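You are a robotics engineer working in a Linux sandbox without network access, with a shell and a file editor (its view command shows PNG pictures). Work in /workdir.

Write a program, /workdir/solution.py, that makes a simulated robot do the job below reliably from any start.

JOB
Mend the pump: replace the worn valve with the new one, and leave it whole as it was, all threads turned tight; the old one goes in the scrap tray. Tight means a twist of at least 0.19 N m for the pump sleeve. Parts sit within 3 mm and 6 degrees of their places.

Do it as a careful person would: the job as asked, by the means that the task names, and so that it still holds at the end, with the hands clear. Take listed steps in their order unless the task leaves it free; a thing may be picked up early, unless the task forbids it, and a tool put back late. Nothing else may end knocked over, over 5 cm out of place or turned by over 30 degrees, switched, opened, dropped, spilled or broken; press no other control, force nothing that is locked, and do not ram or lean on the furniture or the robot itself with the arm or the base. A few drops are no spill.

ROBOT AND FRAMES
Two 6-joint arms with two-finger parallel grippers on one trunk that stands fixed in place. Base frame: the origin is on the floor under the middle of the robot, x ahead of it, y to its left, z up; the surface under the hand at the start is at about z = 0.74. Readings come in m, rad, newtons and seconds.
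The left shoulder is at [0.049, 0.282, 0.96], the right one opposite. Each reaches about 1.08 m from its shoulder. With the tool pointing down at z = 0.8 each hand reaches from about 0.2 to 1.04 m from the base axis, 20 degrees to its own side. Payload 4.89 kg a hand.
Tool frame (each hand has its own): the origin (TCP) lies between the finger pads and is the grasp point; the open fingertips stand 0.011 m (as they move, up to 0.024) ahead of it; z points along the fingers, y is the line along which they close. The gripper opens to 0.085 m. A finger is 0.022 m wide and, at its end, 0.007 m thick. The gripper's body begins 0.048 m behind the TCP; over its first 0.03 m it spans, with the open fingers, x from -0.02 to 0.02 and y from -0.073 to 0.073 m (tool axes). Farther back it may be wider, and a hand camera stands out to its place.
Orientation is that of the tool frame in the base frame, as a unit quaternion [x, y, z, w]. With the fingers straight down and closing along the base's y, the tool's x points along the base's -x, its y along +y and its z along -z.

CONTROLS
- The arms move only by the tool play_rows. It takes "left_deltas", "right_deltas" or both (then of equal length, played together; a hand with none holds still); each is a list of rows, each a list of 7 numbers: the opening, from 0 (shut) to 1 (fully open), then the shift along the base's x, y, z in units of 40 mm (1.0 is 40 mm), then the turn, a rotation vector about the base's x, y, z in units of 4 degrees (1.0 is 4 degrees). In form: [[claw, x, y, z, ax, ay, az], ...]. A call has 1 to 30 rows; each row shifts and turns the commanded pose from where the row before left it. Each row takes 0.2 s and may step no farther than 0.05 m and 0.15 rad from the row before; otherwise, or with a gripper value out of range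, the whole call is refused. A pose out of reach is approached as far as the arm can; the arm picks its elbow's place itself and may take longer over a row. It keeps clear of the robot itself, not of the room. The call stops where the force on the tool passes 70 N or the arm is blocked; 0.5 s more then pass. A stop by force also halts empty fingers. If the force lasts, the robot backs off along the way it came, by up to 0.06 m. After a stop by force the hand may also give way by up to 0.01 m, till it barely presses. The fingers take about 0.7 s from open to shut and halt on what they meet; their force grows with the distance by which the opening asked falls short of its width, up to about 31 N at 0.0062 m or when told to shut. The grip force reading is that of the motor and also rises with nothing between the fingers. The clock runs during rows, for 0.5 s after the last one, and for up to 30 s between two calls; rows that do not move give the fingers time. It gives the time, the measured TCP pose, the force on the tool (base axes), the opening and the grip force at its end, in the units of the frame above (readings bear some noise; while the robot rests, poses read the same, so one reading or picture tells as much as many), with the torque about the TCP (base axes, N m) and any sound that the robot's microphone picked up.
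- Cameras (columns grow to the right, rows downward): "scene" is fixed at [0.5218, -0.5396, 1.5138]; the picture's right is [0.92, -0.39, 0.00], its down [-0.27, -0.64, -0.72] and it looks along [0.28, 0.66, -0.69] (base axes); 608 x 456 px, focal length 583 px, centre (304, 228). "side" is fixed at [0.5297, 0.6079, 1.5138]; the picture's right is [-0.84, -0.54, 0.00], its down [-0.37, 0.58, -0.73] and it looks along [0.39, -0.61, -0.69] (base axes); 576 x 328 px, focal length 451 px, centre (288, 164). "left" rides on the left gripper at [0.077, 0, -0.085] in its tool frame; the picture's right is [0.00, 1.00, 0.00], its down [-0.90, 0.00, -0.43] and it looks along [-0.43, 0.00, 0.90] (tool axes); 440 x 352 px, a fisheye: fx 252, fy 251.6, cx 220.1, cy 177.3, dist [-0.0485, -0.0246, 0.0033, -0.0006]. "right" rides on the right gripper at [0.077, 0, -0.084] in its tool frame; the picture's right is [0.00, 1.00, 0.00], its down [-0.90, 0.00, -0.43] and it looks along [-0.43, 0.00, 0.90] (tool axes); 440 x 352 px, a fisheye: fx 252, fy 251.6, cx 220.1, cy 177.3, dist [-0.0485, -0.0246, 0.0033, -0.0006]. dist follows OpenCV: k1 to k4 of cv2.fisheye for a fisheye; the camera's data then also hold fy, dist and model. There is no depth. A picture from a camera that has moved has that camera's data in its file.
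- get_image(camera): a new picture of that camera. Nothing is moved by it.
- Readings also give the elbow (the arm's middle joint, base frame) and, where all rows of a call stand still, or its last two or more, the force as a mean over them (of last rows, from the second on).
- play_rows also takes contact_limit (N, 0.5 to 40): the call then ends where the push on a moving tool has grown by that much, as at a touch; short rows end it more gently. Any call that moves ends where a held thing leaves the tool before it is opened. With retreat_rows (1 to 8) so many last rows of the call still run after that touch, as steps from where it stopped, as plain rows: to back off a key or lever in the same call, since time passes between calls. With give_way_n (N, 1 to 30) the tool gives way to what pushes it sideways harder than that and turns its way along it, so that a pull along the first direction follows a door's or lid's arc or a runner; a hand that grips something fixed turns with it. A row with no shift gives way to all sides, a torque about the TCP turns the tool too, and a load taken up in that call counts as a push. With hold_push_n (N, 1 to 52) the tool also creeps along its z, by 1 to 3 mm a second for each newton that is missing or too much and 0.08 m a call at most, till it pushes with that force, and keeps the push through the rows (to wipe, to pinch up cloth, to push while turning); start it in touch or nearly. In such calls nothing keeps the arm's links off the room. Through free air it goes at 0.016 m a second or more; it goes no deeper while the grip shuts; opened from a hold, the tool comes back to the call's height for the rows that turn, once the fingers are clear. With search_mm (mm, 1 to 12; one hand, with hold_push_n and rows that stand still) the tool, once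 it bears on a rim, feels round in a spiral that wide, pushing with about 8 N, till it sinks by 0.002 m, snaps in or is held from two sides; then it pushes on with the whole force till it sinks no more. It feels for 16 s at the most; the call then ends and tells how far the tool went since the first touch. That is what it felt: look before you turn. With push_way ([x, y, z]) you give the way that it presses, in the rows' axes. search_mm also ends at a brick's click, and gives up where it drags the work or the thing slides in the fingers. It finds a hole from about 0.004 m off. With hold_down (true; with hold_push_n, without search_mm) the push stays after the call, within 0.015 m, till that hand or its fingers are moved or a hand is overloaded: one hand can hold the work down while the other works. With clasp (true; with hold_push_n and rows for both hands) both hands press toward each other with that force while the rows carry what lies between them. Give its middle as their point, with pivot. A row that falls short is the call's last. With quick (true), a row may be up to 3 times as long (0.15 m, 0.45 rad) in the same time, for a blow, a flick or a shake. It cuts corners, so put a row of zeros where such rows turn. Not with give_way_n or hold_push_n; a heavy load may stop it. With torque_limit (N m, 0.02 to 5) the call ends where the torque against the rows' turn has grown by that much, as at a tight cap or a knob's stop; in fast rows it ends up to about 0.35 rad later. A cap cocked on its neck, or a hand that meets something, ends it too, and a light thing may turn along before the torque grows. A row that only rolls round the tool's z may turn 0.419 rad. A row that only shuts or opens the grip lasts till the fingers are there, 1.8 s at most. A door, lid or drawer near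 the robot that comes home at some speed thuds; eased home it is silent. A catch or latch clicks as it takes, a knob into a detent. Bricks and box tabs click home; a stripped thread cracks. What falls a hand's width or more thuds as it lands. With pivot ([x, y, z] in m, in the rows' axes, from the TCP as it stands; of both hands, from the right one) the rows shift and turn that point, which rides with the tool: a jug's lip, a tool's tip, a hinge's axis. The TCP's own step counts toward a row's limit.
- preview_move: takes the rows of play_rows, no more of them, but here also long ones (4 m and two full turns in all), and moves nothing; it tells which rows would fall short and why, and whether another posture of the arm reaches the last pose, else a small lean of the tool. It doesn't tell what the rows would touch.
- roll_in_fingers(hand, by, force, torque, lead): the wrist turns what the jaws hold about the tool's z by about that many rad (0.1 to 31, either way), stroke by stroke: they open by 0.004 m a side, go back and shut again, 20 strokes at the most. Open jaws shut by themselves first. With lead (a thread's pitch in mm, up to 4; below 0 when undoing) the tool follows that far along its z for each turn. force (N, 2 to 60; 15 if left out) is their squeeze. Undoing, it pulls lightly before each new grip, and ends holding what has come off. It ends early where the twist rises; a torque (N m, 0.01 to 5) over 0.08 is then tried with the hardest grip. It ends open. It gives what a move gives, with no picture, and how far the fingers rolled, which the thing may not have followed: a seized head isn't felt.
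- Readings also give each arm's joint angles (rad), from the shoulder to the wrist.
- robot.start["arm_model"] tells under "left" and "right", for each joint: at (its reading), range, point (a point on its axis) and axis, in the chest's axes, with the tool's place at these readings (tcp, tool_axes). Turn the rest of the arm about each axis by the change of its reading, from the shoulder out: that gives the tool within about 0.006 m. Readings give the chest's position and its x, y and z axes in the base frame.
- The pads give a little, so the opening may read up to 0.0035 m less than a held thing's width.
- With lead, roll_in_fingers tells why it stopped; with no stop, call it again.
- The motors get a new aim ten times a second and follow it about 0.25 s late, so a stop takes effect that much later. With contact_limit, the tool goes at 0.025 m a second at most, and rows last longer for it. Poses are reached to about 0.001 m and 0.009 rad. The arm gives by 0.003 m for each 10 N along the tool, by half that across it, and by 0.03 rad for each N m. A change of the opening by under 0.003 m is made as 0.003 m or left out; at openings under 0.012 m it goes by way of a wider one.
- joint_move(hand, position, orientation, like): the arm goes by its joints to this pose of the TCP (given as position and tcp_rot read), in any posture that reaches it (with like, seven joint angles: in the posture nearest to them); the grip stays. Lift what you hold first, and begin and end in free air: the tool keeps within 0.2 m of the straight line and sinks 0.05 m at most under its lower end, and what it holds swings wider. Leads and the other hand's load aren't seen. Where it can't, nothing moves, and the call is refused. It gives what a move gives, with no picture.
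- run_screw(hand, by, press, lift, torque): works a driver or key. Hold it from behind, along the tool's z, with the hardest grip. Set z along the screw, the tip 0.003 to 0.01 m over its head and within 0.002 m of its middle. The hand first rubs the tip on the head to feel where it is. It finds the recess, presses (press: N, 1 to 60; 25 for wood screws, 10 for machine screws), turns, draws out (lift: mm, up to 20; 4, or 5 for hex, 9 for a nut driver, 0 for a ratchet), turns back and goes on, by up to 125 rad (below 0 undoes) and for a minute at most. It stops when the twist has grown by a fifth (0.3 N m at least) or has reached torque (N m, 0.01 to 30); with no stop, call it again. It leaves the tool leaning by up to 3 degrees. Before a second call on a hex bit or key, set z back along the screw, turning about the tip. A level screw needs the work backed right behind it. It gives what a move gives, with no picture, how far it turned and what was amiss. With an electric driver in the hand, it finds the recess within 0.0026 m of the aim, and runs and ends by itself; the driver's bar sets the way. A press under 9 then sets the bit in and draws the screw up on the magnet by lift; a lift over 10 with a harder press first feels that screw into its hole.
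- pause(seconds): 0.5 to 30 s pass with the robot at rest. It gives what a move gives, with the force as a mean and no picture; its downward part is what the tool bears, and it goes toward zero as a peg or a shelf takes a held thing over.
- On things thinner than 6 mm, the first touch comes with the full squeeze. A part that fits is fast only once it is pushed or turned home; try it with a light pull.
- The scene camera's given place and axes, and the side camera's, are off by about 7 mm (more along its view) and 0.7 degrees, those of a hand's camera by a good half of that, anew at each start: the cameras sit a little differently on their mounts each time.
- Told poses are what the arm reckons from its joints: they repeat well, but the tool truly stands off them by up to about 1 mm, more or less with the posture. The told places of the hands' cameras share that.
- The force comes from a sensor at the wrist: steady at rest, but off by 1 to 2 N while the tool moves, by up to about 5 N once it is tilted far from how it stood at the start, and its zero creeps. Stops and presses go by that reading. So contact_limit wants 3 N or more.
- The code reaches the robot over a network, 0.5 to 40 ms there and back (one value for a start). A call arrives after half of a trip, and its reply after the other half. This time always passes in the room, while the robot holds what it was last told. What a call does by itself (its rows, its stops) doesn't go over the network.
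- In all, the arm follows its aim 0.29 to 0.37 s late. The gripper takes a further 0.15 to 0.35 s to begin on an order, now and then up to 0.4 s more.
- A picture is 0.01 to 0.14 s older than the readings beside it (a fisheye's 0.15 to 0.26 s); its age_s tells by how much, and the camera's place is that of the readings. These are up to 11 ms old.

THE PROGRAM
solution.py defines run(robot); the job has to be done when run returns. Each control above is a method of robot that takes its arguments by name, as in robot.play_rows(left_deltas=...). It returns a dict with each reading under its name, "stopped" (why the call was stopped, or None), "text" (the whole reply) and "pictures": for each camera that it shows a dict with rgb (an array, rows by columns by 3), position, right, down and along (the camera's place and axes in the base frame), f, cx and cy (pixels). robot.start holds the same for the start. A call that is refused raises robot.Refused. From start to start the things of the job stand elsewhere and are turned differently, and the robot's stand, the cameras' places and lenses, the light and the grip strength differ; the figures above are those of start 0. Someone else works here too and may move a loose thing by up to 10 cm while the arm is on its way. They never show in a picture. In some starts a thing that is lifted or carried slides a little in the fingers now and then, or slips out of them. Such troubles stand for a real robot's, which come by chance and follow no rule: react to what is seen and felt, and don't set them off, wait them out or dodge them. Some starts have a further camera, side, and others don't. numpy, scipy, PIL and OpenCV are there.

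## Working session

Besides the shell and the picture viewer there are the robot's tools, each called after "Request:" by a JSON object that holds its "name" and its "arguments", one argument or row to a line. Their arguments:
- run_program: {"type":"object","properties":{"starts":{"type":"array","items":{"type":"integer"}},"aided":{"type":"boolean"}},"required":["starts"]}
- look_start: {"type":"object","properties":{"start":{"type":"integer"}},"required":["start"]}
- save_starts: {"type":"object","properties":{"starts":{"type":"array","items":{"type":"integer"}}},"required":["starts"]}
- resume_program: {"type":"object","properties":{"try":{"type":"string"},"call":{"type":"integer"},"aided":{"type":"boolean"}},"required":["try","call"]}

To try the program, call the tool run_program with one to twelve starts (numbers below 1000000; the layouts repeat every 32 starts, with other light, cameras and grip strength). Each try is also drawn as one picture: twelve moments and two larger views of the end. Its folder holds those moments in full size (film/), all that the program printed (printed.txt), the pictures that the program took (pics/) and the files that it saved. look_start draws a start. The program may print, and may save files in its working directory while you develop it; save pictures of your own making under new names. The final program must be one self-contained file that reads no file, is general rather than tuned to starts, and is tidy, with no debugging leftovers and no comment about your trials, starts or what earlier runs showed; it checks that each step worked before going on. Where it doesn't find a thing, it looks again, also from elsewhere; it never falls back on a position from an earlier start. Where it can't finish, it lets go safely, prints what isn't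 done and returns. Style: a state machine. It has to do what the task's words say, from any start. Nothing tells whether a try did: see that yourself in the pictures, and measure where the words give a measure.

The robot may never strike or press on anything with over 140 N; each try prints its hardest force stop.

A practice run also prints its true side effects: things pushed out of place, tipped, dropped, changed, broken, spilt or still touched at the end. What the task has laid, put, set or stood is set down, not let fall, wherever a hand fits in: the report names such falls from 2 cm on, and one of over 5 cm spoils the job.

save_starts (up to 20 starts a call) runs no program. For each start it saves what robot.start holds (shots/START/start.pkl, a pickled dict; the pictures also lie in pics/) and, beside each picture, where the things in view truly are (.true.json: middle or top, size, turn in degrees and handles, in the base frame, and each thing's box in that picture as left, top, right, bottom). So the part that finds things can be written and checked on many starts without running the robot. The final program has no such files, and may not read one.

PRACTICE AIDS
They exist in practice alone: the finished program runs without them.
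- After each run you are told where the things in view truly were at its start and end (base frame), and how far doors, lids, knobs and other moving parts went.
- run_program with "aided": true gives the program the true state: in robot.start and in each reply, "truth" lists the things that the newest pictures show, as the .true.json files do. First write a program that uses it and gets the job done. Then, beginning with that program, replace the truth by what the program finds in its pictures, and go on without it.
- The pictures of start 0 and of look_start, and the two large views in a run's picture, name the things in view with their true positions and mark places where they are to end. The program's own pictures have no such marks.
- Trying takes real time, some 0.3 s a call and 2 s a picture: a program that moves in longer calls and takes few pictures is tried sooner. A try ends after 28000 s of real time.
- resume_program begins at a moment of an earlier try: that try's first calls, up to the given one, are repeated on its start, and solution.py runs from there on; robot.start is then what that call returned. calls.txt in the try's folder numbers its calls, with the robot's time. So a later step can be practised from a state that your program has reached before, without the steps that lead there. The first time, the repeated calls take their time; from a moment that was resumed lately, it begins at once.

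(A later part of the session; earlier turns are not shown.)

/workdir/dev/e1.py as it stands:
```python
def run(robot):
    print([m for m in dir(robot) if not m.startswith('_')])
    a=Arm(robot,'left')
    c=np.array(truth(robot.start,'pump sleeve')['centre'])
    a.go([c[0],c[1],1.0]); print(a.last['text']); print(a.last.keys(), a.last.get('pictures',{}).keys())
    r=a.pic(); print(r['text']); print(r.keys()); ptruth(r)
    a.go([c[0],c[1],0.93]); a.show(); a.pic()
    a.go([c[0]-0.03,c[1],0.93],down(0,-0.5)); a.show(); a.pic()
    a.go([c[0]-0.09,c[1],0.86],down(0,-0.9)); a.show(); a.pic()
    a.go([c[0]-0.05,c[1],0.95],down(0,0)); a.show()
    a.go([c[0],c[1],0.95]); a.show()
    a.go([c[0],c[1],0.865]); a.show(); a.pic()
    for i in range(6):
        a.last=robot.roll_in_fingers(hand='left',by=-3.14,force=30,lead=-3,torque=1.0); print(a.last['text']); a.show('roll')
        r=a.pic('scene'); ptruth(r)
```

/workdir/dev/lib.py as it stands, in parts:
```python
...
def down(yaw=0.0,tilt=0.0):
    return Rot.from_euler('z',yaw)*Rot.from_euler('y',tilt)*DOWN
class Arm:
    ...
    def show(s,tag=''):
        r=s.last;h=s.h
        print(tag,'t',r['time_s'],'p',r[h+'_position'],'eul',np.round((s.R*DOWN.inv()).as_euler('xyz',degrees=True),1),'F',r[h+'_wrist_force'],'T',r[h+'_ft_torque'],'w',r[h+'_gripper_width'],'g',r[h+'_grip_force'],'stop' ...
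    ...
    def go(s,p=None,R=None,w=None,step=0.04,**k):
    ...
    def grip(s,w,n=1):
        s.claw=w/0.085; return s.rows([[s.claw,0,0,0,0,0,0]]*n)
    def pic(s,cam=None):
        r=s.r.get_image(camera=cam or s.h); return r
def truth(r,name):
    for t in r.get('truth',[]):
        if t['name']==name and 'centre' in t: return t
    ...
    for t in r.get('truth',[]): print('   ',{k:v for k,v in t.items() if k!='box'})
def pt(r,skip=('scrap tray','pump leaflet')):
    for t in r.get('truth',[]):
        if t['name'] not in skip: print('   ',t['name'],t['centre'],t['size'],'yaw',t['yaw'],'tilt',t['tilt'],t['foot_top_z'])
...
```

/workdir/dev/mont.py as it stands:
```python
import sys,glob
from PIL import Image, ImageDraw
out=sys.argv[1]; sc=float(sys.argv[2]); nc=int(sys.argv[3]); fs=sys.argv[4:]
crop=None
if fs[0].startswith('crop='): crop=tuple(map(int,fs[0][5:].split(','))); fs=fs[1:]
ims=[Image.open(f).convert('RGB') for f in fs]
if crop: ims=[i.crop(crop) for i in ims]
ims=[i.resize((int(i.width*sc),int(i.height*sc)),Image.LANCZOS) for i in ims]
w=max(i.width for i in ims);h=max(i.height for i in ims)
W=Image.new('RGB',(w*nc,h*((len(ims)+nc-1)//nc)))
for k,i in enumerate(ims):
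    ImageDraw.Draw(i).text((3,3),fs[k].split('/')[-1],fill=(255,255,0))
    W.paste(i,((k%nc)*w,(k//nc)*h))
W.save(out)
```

View /workdir/view/m.png

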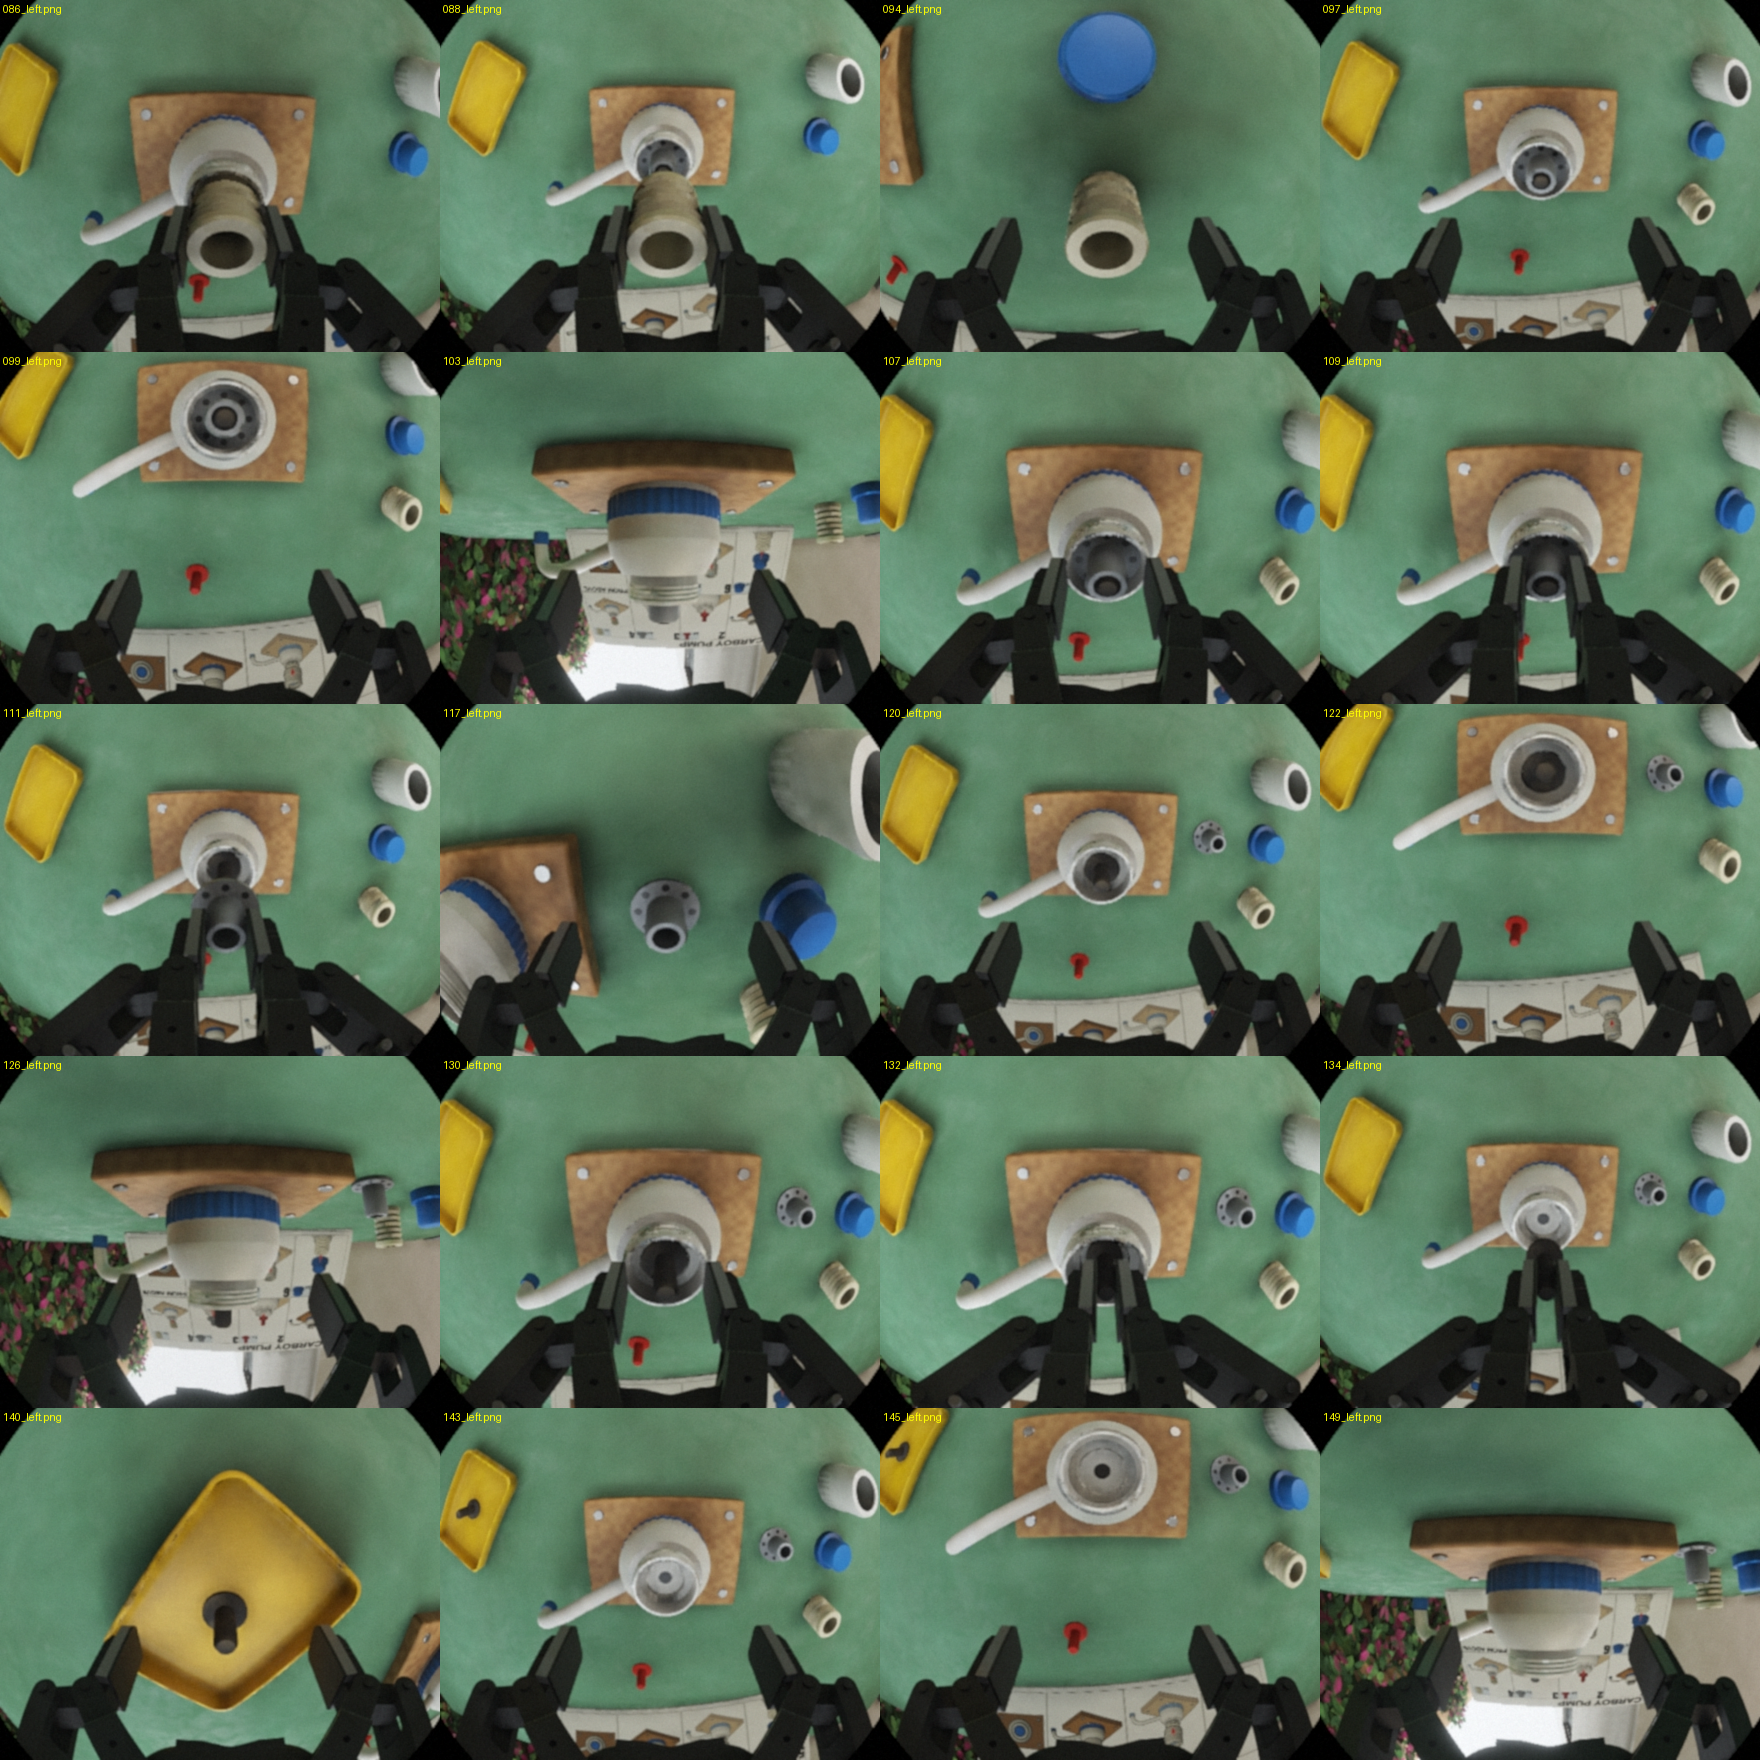

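```bash
cd /workdir; tail -1 runs/005_start0/calls.txt; cat > dev/e4.py <<'E'
def put(a,name,xy,zg,zp,w,zc,down_extra=0.01):
    a.go([xy[0],xy[1],zc],down(),w=w)
    a.go([xy[0],xy[1],zg]); a.grip(0); a.show(name); a.pic()
    a.go([xy[0],xy[1],zc]); a.go([0.79,0.1,zc]); pt(a.pic(),skip=[n for n in ALL if n!=name])
    a.go([0.79,0.1,zp+0.045])
    a.go([0.79,0.1,zp-down_extra],contact_limit=4,step=0.004); a.show('in'); pt(a.pic(),skip=[n for n in ALL if n!=name])
ALL=['scrap tray','pump leaflet','new valve','worn valve','valve guide','pump bellows','pump plunger','pump sleeve']
def run(robot):
    a=Arm(robot,'left')
    a.go([0.79,0.1,0.93])
    for name,xy,zg,zp,w,zc in [('new valve',(0.954,0.072),0.783,0.854,0.04,0.92),('valve guide',(0.7803,0.2201),0.779,0.854,0.045,0.92),('pump bellows',(0.8615,0.3),0.786,0.865,0.06,0.93),('pump plunger',(0.7805,0.3),0.778,0.896,0.06,0.95)]:
        put(a,name,xy,zg,zp,w,zc)
        a.grip(w); a.go([0.79,0.1,zc+0.02]); pt(a.pic(),skip=[n for n in ALL if n!=name])
    a.go([0.79,0.1,0.99])
    put(a,'pump sleeve',(0.7,0.3),0.795,0.872,0.08,0.98)
    for i in range(3):
        a.last=robot.roll_in_fingers(hand='left',by=16,force=30,lead=3,torque=0.3); print(a.last['text'].split('chest axes')[1]); a.show('roll')
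        pt(a.pic())
        if a.last['stopped']: break
    a.grip(0.085); a.go(a.p+[0,0,0.1]); pt(a.pic())
E
cat dev/lib.py dev/e4.py > solution.py
```

```text
129 241.8 s play_rows
```

Request:
{"name": "resume_program", "arguments": {
  "try": "runs/005_start0",
  "call": 129,
  "aided": true
}}

```text
start 0: the program ran to its end; ended at 384 s after 69 calls; force stops 0; side effects: none; picture: runs/006_start0/film.png
truly, at the start (base frame, m): new valve middle [0.954, 0.072, 0.757], turned 80.0 degrees; pump plunger middle [0.79, 0.1, 0.875], turned -90.0 degrees; pump sleeve middle [0.79, 0.1, 0.842], turned -90.0 degrees; scrap tray top [0.724, -0.129, 0.744], turned -38.0 degrees; scrap tray middle [0.724, -0.129, 0.751], turned -38.0 degrees
truly, at the end (base frame, m): new valve middle [0.954, 0.072, 0.757], turned 80.0 degrees; pump bellows middle [0.754, 0.446, 0.759], turned 34.0 degrees; pump plunger middle [0.79, 0.101, 0.853], turned -84.0 degrees; pump sleeve middle [0.79, 0.1, 0.842], turned -83.0 degrees; worn valve middle [0.725, -0.129, 0.761], turned -90.0 degrees; scrap tray top [0.724, -0.129, 0.744], turned -38.0 degrees; scrap tray middle [0.724, -0.129, 0.751], turned -38.0 degrees; pump leaflet middle [1.133, 0.139, 0.873], turned -84.0 degrees
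 [0.038, 0.038, 0.046] yaw 34.0 tilt 89 [0.735, 0.782]
    pump bellows [0.754, 0.446, 0.759] [0.038, 0.038, 0.046] yaw 34.0 tilt 89 [0.735, 0.782]
pump plunger t 292.1 p [0.7805, 0.2998, 0.7783] eul [ 0.2  0.  -0.2] F [0.3, -0.3, 1.1] T [0.04, 0.03, 0.01] w 0.0365 g 30.3 stop None
    pump plunger [0.79, 0.1, 0.93] [0.046, 0.046, 0.034] yaw -86.0 tilt 0 [0.912, 0.947]
in t 300.8 p [0.7902, 0.1006, 0.8863] eul [ 0.2  0.  -0.2] F [0.1, -0.3, 0.5] T [0.04, 0.01, 0.01] w 0.036 g 30.9 stop None
    pump plunger [0.79, 0.101, 0.865] [0.046, 0.046, 0.034] yaw -86.0 tilt 0 [0.848, 0.883]
    pump plunger [0.79, 0.101, 0.853] [0.046, 0.046, 0.034] yaw -84.0 tilt 0 [0.836, 0.87]
pump sleeve t 311.0 p [0.7003, 0.2996, 0.7955] eul [ 0.1 -0.   0.3] F [-0.1, -0.8, 0.7] T [0.12, -0.01, 0.01] w 0.0559 g 30.7 stop None
    pump sleeve [0.79, 0.1, 0.955] [0.056, 0.056, 0.062] yaw -91.0 tilt 0 [0.924, 0.986]
in t 318.9 p [0.7903, 0.0998, 0.8729] eul [0.  0.  0.3] F [0.6, 0.0, 1.2] T [-0.05, 0.04, -0.02] w 0.0559 g 30.7 stop stopped in row 14 (left hand): the force on the tool changed by as much as was asked; the commanded pose now lies on the row's line, as far along as the tool got
    pump sleeve [0.79, 0.1, 0.848] [0.056, 0.056, 0.062] yaw -91.0 tilt 0 [0.817, 0.879]
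: [[1.0, 0.0, 0.0], [0.0, 1.0, 0.0], [0.0, 0.0, 1.0]]
fingers rolled: 12.479
strokes: 7
stopped: the twist at the wrist rose to the torque asked for
roll t 381.0 p [0.7902, 0.0999, 0.8691] eul [-0.5 -0.5 -1.6] F [0.4, 0.0, 0.3] T [0.0, 0.06, -0.01] w 0.0691 g 0.1 stop the twist at the wrist rose to the torque asked for
    new valve [0.954, 0.072, 0.757] [0.026, 0.026, 0.034] yaw 80.0 tilt 0 [0.74, 0.774]
    pump bellows [0.754, 0.446, 0.759] [0.038, 0.038, 0.046] yaw 34.0 tilt 89 [0.735, 0.782]
    pump plunger [0.79, 0.101, 0.853] [0.046, 0.046, 0.034] yaw -84.0 tilt 0 [0.836, 0.87]
    pump sleeve [0.79, 0.1, 0.842] [0.056, 0.056, 0.062] yaw -83.0 tilt 0 [0.811, 0.873]
    worn valve [0.725, -0.129, 0.761] [0.026, 0.026, 0.034] yaw -90.0 tilt 0 [0.744, 0.778]
    new valve [0.954, 0.072, 0.757] [0.026, 0.026, 0.034] yaw 80.0 tilt 0 [0.74, 0.774]
    pump bellows [0.754, 0.446, 0.759] [0.038, 0.038, 0.046] yaw 34.0 tilt 89 [0.735, 0.782]
    pump plunger [0.79, 0.101, 0.853] [0.046, 0.046, 0.034] yaw -84.0 tilt 0 [0.836, 0.87]
    pump sleeve [0.79, 0.1, 0.842] [0.056, 0.056, 0.062] yaw -83.0 tilt 0 [0.811, 0.873]
    worn valve [0.725, -0.129, 0.761] [0.026, 0.026, 0.034] yaw -90.0 tilt 0 [0.744, 0.778]
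```

```bash
cd /workdir; R=$(ls -d runs/* | tail -1); cat $R/printed.txt | cut -c1-260 | head -70
```

```text
new valve t 244.8 p [0.9013, 0.0818, 0.9052] eul [-0.3 -0.2  0. ] F [0.6, -0.4, 0.4] T [0.06, 0.09, -0.01] w 0.0 g 22.2 stop None
    new valve [0.954, 0.072, 0.757] [0.026, 0.026, 0.034] yaw 80.0 tilt 0 [0.74, 0.774]
in t 251.8 p [0.7901, 0.1, 0.8442] eul [-0.3 -0.3  0. ] F [0.8, -0.2, 1.1] T [0.03, 0.12, -0.01] w 0.0 g 21.9 stop None
    new valve [0.954, 0.072, 0.757] [0.026, 0.026, 0.034] yaw 80.0 tilt 0 [0.74, 0.774]
    new valve [0.954, 0.072, 0.757] [0.026, 0.026, 0.034] yaw 80.0 tilt 0 [0.74, 0.774]
valve guide t 261.2 p [0.7808, 0.2198, 0.779] eul [-0.3 -0.  -0.1] F [0.1, -0.6, 1.0] T [0.09, 0.01, 0.0] w 0.0209 g 30.7 stop None
    valve guide [0.79, 0.1, 0.895] [0.039, 0.039, 0.028] yaw -90.0 tilt 0 [0.881, 0.909]
in t 268.3 p [0.7898, 0.1, 0.8538] eul [-0.3 -0.1 -0.1] F [0.8, -0.6, 1.6] T [0.05, 0.01, -0.01] w 0.0209 g 30.4 stop stopped in row 14 (left hand): the force on the tool changed by as much as was asked; the commanded pose now lies on the row's line, as far al
    valve guide [0.789, 0.1, 0.829] [0.039, 0.039, 0.028] yaw -90.0 tilt 0 [0.815, 0.843]
    valve guide [0.789, 0.1, 0.829] [0.039, 0.039, 0.028] yaw -90.0 tilt 0 [0.815, 0.843]
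pump bellows t 276.6 p [0.8619, 0.2996, 0.7857] eul [0.3 0.2 0.3] F [0.2, -0.1, 1.4] T [0.0, 0.02, 0.0] w 0.0379 g 30.9 stop None
    pump bellows [0.754, 0.446, 0.759] [0.038, 0.038, 0.046] yaw 34.0 tilt 89 [0.735, 0.782]
in t 284.1 p [0.7906, 0.1001, 0.8671] eul [0.3 0.1 0.3] F [0.0, -0.2, 1.1] T [0.02, 0.0, 0.0] w 0.0 g 23.8 stop stopped in row 14 (left hand): the force on the tool changed by as much as was asked; the commanded pose now lies on the row's line, as far along as
    pump bellows [0.754, 0.446, 0.759] [0.038, 0.038, 0.046] yaw 34.0 tilt 89 [0.735, 0.782]
    pump bellows [0.754, 0.446, 0.759] [0.038, 0.038, 0.046] yaw 34.0 tilt 89 [0.735, 0.782]
pump plunger t 292.1 p [0.7805, 0.2998, 0.7783] eul [ 0.2  0.  -0.2] F [0.3, -0.3, 1.1] T [0.04, 0.03, 0.01] w 0.0365 g 30.3 stop None
    pump plunger [0.79, 0.1, 0.93] [0.046, 0.046, 0.034] yaw -86.0 tilt 0 [0.912, 0.947]
in t 300.8 p [0.7902, 0.1006, 0.8863] eul [ 0.2  0.  -0.2] F [0.1, -0.3, 0.5] T [0.04, 0.01, 0.01] w 0.036 g 30.9 stop None
    pump plunger [0.79, 0.101, 0.865] [0.046, 0.046, 0.034] yaw -86.0 tilt 0 [0.848, 0.883]
    pump plunger [0.79, 0.101, 0.853] [0.046, 0.046, 0.034] yaw -84.0 tilt 0 [0.836, 0.87]
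pump sleeve t 311.0 p [0.7003, 0.2996, 0.7955] eul [ 0.1 -0.   0.3] F [-0.1, -0.8, 0.7] T [0.12, -0.01, 0.01] w 0.0559 g 30.7 stop None
    pump sleeve [0.79, 0.1, 0.955] [0.056, 0.056, 0.062] yaw -91.0 tilt 0 [0.924, 0.986]
in t 318.9 p [0.7903, 0.0998, 0.8729] eul [0.  0.  0.3] F [0.6, 0.0, 1.2] T [-0.05, 0.04, -0.02] w 0.0559 g 30.7 stop stopped in row 14 (left hand): the force on the tool changed by as much as was asked; the commanded pose now lies on the row's line, as far al
    pump sleeve [0.79, 0.1, 0.848] [0.056, 0.056, 0.062] yaw -91.0 tilt 0 [0.817, 0.879]
: [[1.0, 0.0, 0.0], [0.0, 1.0, 0.0], [0.0, 0.0, 1.0]]
fingers rolled: 12.479
strokes: 7
stopped: the twist at the wrist rose to the torque asked for
roll t 381.0 p [0.7902, 0.0999, 0.8691] eul [-0.5 -0.5 -1.6] F [0.4, 0.0, 0.3] T [0.0, 0.06, -0.01] w 0.0691 g 0.1 stop the twist at the wrist rose to the torque asked for
    new valve [0.954, 0.072, 0.757] [0.026, 0.026, 0.034] yaw 80.0 tilt 0 [0.74, 0.774]
    pump bellows [0.754, 0.446, 0.759] [0.038, 0.038, 0.046] yaw 34.0 tilt 89 [0.735, 0.782]
    pump plunger [0.79, 0.101, 0.853] [0.046, 0.046, 0.034] yaw -84.0 tilt 0 [0.836, 0.87]
    pump sleeve [0.79, 0.1, 0.842] [0.056, 0.056, 0.062] yaw -83.0 tilt 0 [0.811, 0.873]
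    worn valve [0.725, -0.129, 0.761] [0.026, 0.026, 0.034] yaw -90.0 tilt 0 [0.744, 0.778]
    new valve [0.954, 0.072, 0.757] [0.026, 0.026, 0.034] yaw 80.0 tilt 0 [0.74, 0.774]
    pump bellows [0.754, 0.446, 0.759] [0.038, 0.038, 0.046] yaw 34.0 tilt 89 [0.735, 0.782]
    pump plunger [0.79, 0.101, 0.853] [0.046, 0.046, 0.034] yaw -84.0 tilt 0 [0.836, 0.87]
    pump sleeve [0.79, 0.1, 0.842] [0.056, 0.056, 0.062] yaw -83.0 tilt 0 [0.811, 0.873]
    worn valve [0.725, -0.129, 0.761] [0.026, 0.026, 0.034] yaw -90.0 tilt 0 [0.744, 0.778]
```

```bash
cd /workdir; R=runs/006_start0; sed -n 129,175p $R/calls.txt | tr '\n' ';'; ls $R/pics/*png | xargs -n1 basename | tr '\n' ' '; ls $R/film; python3 dev/mont.py view/m.png 1.0 4 $(ls $R/pics/*_left.png | tail -n 22 | head -12)
```

```text
129 240.0 s play_rows;130 240.9 s play_rows;131 242.4 s play_rows;132 243.3 s play_rows;133 244.8 s play_rows;134 244.8 s get_image;135 245.8 s play_rows;136 247.2 s play_rows;137 247.3 s get_image;138 248.2 s play_rows;139 251.8 s play_rows;140 251.8 s get_image;141 254.0 s play_rows;142 256.0 s play_rows;143 256.0 s get_image;144 257.5 s play_rows;145 259.0 s play_rows;146 261.2 s play_rows;147 261.2 s get_image;148 262.7 s play_rows;149 264.2 s play_rows;150 264.2 s get_image;151 265.1 s play_rows;152 268.3 s play_rows;153 268.3 s get_image;154 269.8 s play_rows;155 271.1 s play_rows;156 271.1 s get_image;157 273.0 s play_rows;158 274.7 s play_rows;159 276.6 s play_rows;160 276.6 s get_image;161 278.1 s play_rows;162 279.5 s play_rows;163 279.6 s get_image;164 280.8 s play_rows;165 284.1 s play_rows;166 284.1 s get_image;167 285.6 s play_rows;168 286.9 s play_rows;169 286.9 s get_image;170 288.8 s play_rows;171 290.6 s play_rows;172 292.1 s play_rows;173 292.1 s get_image;174 293.8 s play_rows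;175 296.4 s play_rows;157_left.png 160_left.png 164_left.png 167_left.png 171_left.png 175_left.png 178_left.png 181_left.png 186_left.png 189_left.png 192_left.png 195_left.png 200_left.png 203_left.png 206_left.png 209_left.png 215_left.png 218_left.png 221_left.png 224_left.png 227_left.png 00_169s.png
01_178s.png
02_188s.png
03_211s.png
04_223s.png
05_236s.png
06_248s.png
07_263s.png
08_277s.png
09_309s.png
10_381s.png
11_384s.png
```

View /workdir/view/m.png

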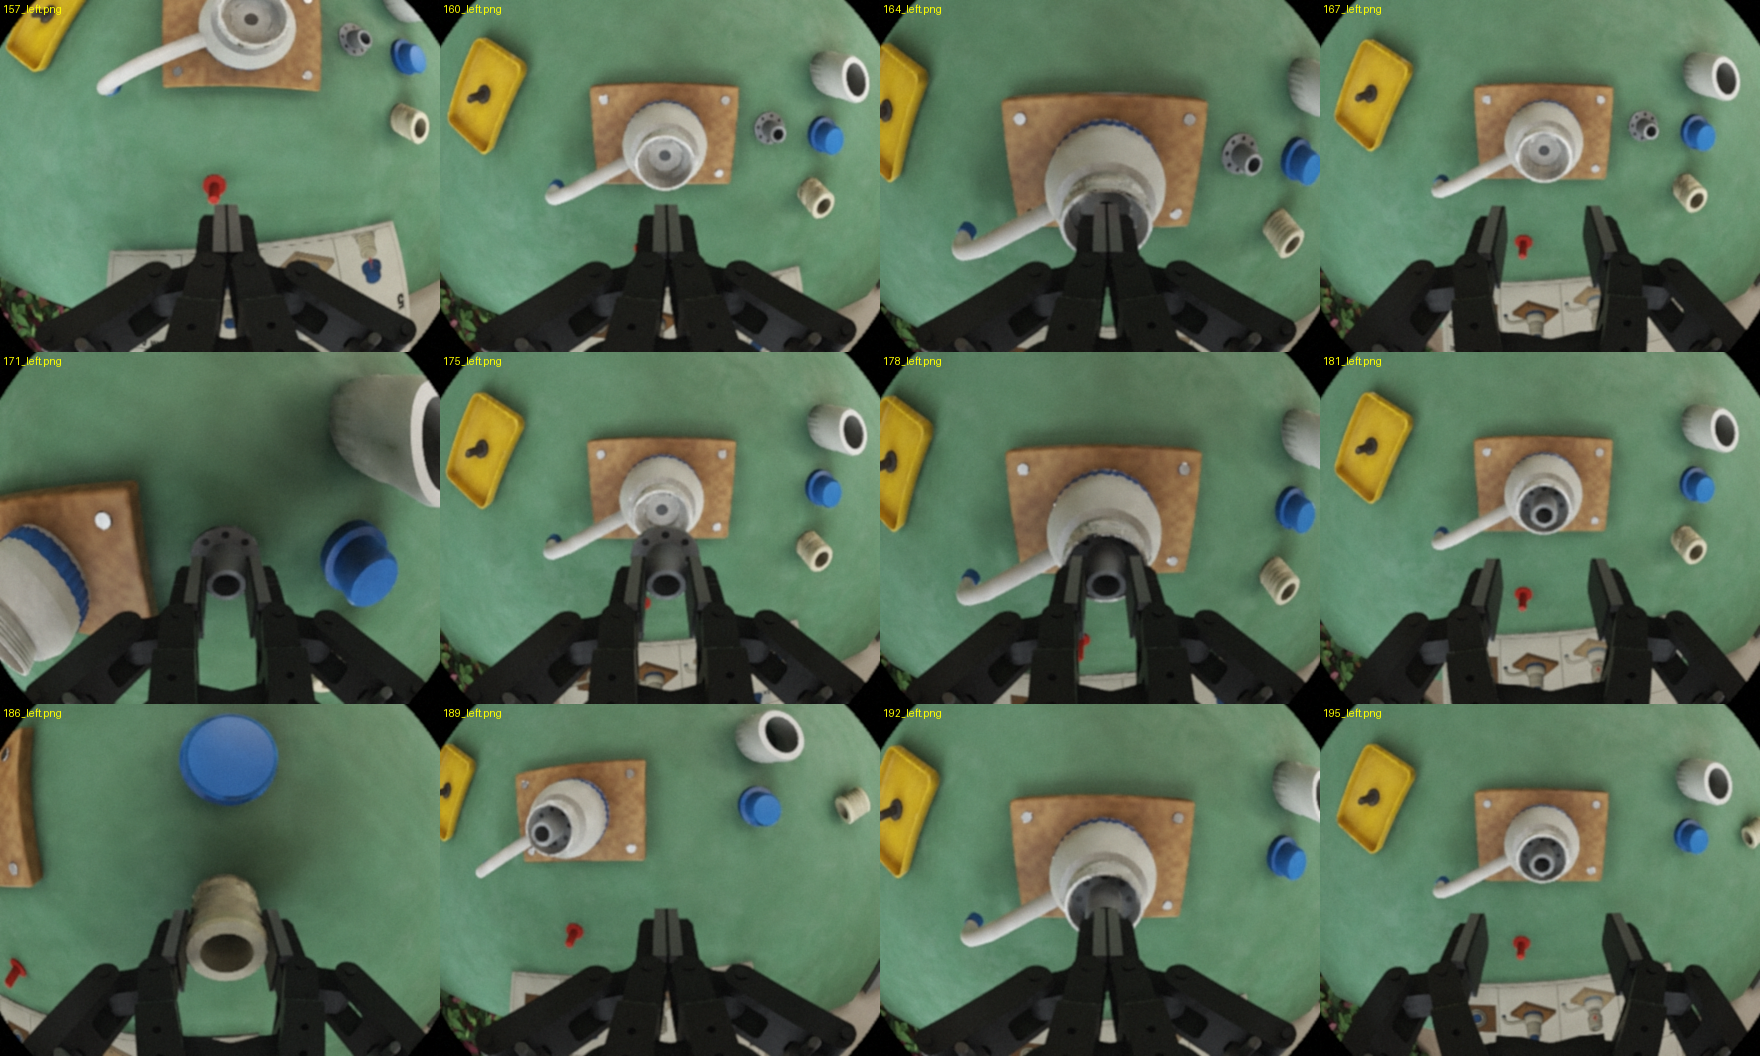

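```bash
cd /workdir; grep -n "dict_keys" runs/003_start0/printed.txt | cut -c1-900; grep -n -i "about the tool" -B3 runs/004_start0/printed.txt | cut -c1-400; python3 - <<'E'
import json,glob,numpy as np
for s in range(32):
    d={}
    for f in glob.glob(f'shots/{s}/pics/*.true.json'):
        for t in json.load(open(f))['things']:
            d[t['name']]=t.get('centre',t.get('top'))
    b=np.array([0.06,0.42]) if d['pump sleeve'][1]>0 else np.array([0.06,-0.42])
    o=b*[1,-1]
    f=lambda n:'%s %.2f/%.2f'%(d[n][:2],np.linalg.norm(np.array(d[n][:2])-b),np.linalg.norm(np.array(d[n][:2])-o))
    print(s,'pump',f('pump sleeve'),'valve',f('new valve'),'tray',f('scrap tray'))
E
```

```text
22:dict_keys(['stopped', 'text', 'time_s', 'left_position', 'left_tcp_rot', 'left_wrist_force', 'left_ft_torque', 'left_gripper_width', 'left_grip_force', 'left_joint angles', 'left_elbow', 'right_position', 'right_tcp_rot', 'right_wrist_force', 'right_ft_torque', 'right_gripper_width', 'right_grip_force', 'right_joint angles', 'right_elbow', "left joints allow a turn about the tool's z of", 'chest position', 'chest axes', 'truth', 'pictures']) dict_keys([])
24:dict_keys(['stopped', 'text', 'taken', 'truth', 'pictures'])
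20-    pump plunger [0.791, 0.101, 0.875] [0.046, 0.046, 0.034] yaw -86.0 tilt 0 [0.858, 0.892]
21-    pump sleeve [0.699, 0.3, 0.784] [0.056, 0.056, 0.062] yaw -91.0 tilt 1 [0.752, 0.816]
22- t 132.6 p [0.7002, 0.3003, 0.7967] eul [ 0.1 -0.1  0.1] F [0.6, -0.2, 0.7] T [0.0, 0.02, 0.01] w 0.0559 g 30.1 stop stopped in row 6 (left hand): the force on the tool changed by as much as was asked; the commanded pose now lies on the row's line, as far along as the tool got
23:about the tool's z of: [2.967, -2.967]
0 pump [0.79, 0.1] 0.80/0.90 valve [0.954, 0.072] 0.96/1.02 tray [0.724, -0.129] 0.86/0.72
1 pump [0.79, 0.2] 0.76/0.96 valve [0.905, 0.194] 0.87/1.04 tray [0.716, -0.038] 0.80/0.76
2 pump [0.79, 0.1] 0.80/0.90 valve [0.894, 0.008] 0.93/0.94 tray [0.708, -0.167] 0.87/0.70
3 pump [0.74, 0.2] 0.71/0.92 valve [0.868, 0.222] 0.83/1.03 tray [0.792, -0.101] 0.90/0.80
4 pump [0.74, 0.25] 0.70/0.95 valve [0.702, 0.113] 0.71/0.83 tray [0.826, 0.098] 0.83/0.92
5 pump [0.89, 0.15] 0.87/1.01 valve [0.834, 0.038] 0.86/0.90 tray [0.861, -0.089] 0.95/0.87
6 pump [0.84, 0.25] 0.80/1.03 valve [0.791, 0.147] 0.78/0.93 tray [0.823, 0.042] 0.85/0.89
7 pump [0.79, 0.15] 0.78/0.93 valve [0.909, 0.036] 0.93/0.96 tray [0.79, -0.117] 0.91/0.79
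8 pump [0.84, 0.2] 0.81/1.00 valve [0.735, 0.133] 0.73/0.87 tray [0.953, 0.043] 0.97/1.01
9 pump [0.74, 0.15] 0.73/0.89 valve [0.855, 0.18] 0.83/1.00 tray [0.787, -0.161] 0.93/0.77
10 pump [0.89, 0.15] 0.87/1.01 valve [0.799, -0.006] 0.85/0.85 tray [0.93, -0.158] 1.04/0.91
11 pump [0.69, 0.1] 0.71/0.82 valve [0.8, 0.074] 0.82/0.89 tray [0.613, -0.092] 0.75/0.64
12 pump [0.74, 0.2] 0.71/0.92 valve [0.925, 0.027] 0.95/0.97 tray [0.712, -0.048] 0.80/0.75
13 pump [0.79, 0.1] 0.80/0.90 valve [0.95, 0.077] 0.95/1.02 tray [0.787, -0.213] 0.96/0.76
14 pump [0.79, 0.2] 0.76/0.96 valve [0.88, 0.119] 0.87/0.98 tray [0.829, -0.072] 0.91/0.84
15 pump [0.84, 0.15] 0.83/0.97 valve [0.952, -0.03] 1.00/0.97 tray [0.867, -0.15] 0.99/0.85
16 pump [0.69, 0.1] 0.71/0.82 valve [0.777, 0.0] 0.83/0.83 tray [0.655, -0.089] 0.78/0.68
17 pump [0.79, 0.1] 0.80/0.90 valve [0.882, 0.115] 0.88/0.98 tray [0.907, -0.119] 1.00/0.90
18 pump [0.81, -0.3] 0.76/1.04 valve [0.739, -0.224] 0.71/0.94 tray [0.846, -0.124] 0.84/0.96
19 pump [0.79, 0.1] 0.80/0.90 valve [0.973, -0.003] 1.01/1.00 tray [0.771, -0.166] 0.92/0.76
20 pump [0.84, 0.2] 0.81/1.00 valve [0.912, 0.046] 0.93/0.97 tray [0.813, 0.035] 0.85/0.88
21 pump [0.79, 0.05] 0.82/0.87 valve [0.896, -0.187] 1.03/0.87 tray [0.658, -0.05] 0.76/0.70
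22 pump [0.79, 0.05] 0.82/0.87 valve [0.855, -0.123] 0.96/0.85 tray [0.699, -0.12] 0.84/0.71
23 pump [0.69, 0.1] 0.71/0.82 valve [0.831, 0.114] 0.83/0.94 tray [0.876, -0.133] 0.99/0.87
24 pump [0.74, 0.15] 0.73/0.89 valve [0.628, 0.105] 0.65/0.77 tray [0.861, -0.188] 1.01/0.83
25 pump [0.79, 0.15] 0.78/0.93 valve [0.903, 0.144] 0.89/1.01 tray [0.818, -0.041] 0.89/0.85
26 pump [0.79, 0.2] 0.76/0.96 valve [0.906, 0.241] 0.86/1.07 tray [0.859, -0.05] 0.93/0.88
27 pump [0.79, 0.25] 0.75/0.99 valve [0.79, 0.129] 0.79/0.91 tray [0.776, 0.003] 0.83/0.83
28 pump [0.89, 0.2] 0.86/1.04 valve [0.801, 0.088] 0.81/0.90 tray [0.889, -0.024] 0.94/0.92
29 pump [0.89, 0.2] 0.86/1.04 valve [0.806, 0.113] 0.81/0.92 tray [0.852, -0.058] 0.93/0.87
30 pump [0.79, 0.2] 0.76/0.96 valve [0.715, 0.284] 0.67/0.96 tray [0.904, -0.007] 0.95/0.94
31 pump [0.84, 0.1] 0.84/0.94 valve [0.794, -0.186] 0.95/0.77 tray [0.81, -0.06] 0.89/0.83
```

```bash
cd /workdir; cat > dev/e5.py <<'E'
import json
LOG=[]
def tr(a,name):
    t=truth(a.last,name)
    return t
def lean_for(base,xy,z):
    d=np.linalg.norm(np.array(xy)-base)
    for t in np.radians(np.arange(0,50,5)):
        dz=z+0.242*np.cos(t)-0.1*np.sin(t)-0.96
        if np.hypot(np.sqrt(0.805**2-dz**2)+0.1*np.cos(t)+0.242*np.sin(t),0.133)>d: return t
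    return t
def run(robot):
    T={t['name']:t for t in robot.start['truth']}
    for c in ('scene','side'):
        for t in robot.get_image(camera=c)['truth']: T[t['name']]=t
    c=np.array(T['pump sleeve']['centre'][:2]); hand='left' if c[1]>0 else 'right'; sg=1 if hand=='left' else -1
    a=Arm(robot,hand); base=np.array([0.06,0.42*sg])
    def pic(tag,cam=None):
        r=a.pic(cam); LOG.append(dict(tag=tag,cam=r['pictures'][cam or hand],truth=r['truth'],p=a.p,q=a.R.as_quat(),w=a.last[hand+'_gripper_width']))
        for t in r['truth']: T[t['name']]=t
        return r
    def rel(name,tag):
        t=truth(a.last,name)
        print('  ',tag,name,'t',a.last['time_s'],'w',a.last[hand+'_gripper_width'],'rel',None if t is None else (np.round((np.array(t['centre'])-a.p)*1000,1).tolist(),t['tilt'],t['centre']),(a.last['stopped'] or '')[:90], a.last.get('sound',''),flush=True)
        return t
    def carry(name,src,dst,hg,w,zc):
        lean=max(lean_for(base,src[:2],max(src[2]+0.1,zc-0.05)),lean_for(base,dst[:2],max(dst[2]+0.1,zc-0.05)))
        far=src if np.linalg.norm(src[:2]-base)>np.linalg.norm(dst[:2]-base) else dst
        az=np.arctan2(*(far[:2]-base)[::-1]) if lean else 0
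        R=down(az,-lean); off=np.array([0,0,hg])-R.apply([0,0,0.018])
        print(name,'lean',np.degrees(lean))
        a.go([*a.p[:2],max(a.p[2],zc)]); a.go([*(src+off)[:2],max(zc,a.p[2])],R,w=w); a.go(src+off+[0,0,0.05]); r=pic('pre '+name)
        t=truth(r,name)
        if t is not None:
            s2=np.array([*t['centre'][:2],src[2]])
            if np.linalg.norm(s2-src)>0.003: print('  MOVED',src,s2); src=s2; a.go(src+off+[0,0,0.05]); pic('pre '+name)
        if name=='pump sleeve' and src[2]>0.8:
            a.go(src+off); a.last=robot.roll_in_fingers(hand=hand,by=-20,force=30,lead=-3,torque=1.0); a.claw=0; print(a.last['text'].split('chest axes')[1][50:]); a.show()
        else:
            a.go(src+off); a.grip(0)
        pic('grip '+name); rel(name,'grip')
        z0=max(src[2],dst[2])+off[2]+0.01
        legs=[([*a.p[:2],zc],0.015),([*(dst+off)[:2],zc],0.02),(dst+off+[0,0,0.045 if dst[2]>0.8 else 0.012],0.015)]
        for k,(p,st) in enumerate(legs):
            a.go(p,R if k else None,step=st); 
            if k==2: pic('hover '+name)
            t=rel(name,'leg%d'%k)
            if a.last[hand+'_gripper_width']<0.004 or a.last['stopped']:
                print(a.last['text'].split('chest axes')[1][50:])
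                a.last=robot.pause(seconds=3); print(a.last['text'].split('chest axes')[1][50:]); a.show()
                pic('drop','scene'); pic('drop','side'); a.grip(0.085); pic('drop'); print('DROP',name,T[name]); raise StopIteration
        a.go(dst+off-[0,0,0.012],contact_limit=4,step=0.004); rel(name,'down'); pic('down '+name)
        if name=='pump sleeve' and dst[2]>0.8:
            a.last=robot.roll_in_fingers(hand=hand,by=16,force=30,lead=3,torque=0.3); print(a.last['text'].split('chest axes')[1][50:])
        a.grip(w); a.go(a.p+[0,0,0.06]); pic('after '+name); rel(name,'after')
    try:
        a.go([c[0]-0.1,c[1],1.05],down()); pic('survey')
        for yaw,dz,dx in ((0,0.10,-0.02),(0,0.03,0.03),(1.5,0.03,0),(-1.5,0.03,0),(0,0.03,0)):
            a.go([c[0]+dx,c[1],0.892+dz],down(yaw)); pic('calib')
        P=lambda x,y,z=0.74:np.array([x,y,z])
        park={'pump sleeve':P(c[0]-0.12,c[1]+0.24*sg),'pump plunger':P(c[0]-0.02,c[1]+0.24*sg),'pump bellows':P(c[0]-0.12,c[1]+0.14*sg),'valve guide':P(c[0]-0.02,c[1]+0.14*sg)}
        spec={'pump sleeve':(0.811,0.036,0.08,0.965),'pump plunger':(0.858,0.019,0.06,0.93),'pump bellows':(0.819,0.026,0.06,0.91),'valve guide':(0.815,0.020,0.04,0.905),'worn valve':(0.811,0.026,0.035,0.905),'new valve':(0.811,0.026,0.035,0.905)}
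        for n in park: carry(n,P(*c,spec[n][0]),park[n],*spec[n][1:])
        t=T['scrap tray']; t=t.get('top',t.get('centre'))
        carry('worn valve',P(*c,0.811),P(t[0],t[1],0.744),*spec['worn valve'][1:])
        carry('new valve',P(*T['new valve']['centre'][:2]),P(*c,0.811),*spec['new valve'][1:])
        for n in list(park)[::-1]: carry(n,park[n],P(*c,spec[n][0]+(0.006 if n=='pump sleeve' else 0)),*spec[n][1:])
    except StopIteration: pass
    finally: pickle.dump(LOG,open('log.pkl','wb'))
E
cat dev/lib.py dev/e5.py > solution.py
```

```text
(no output)
```

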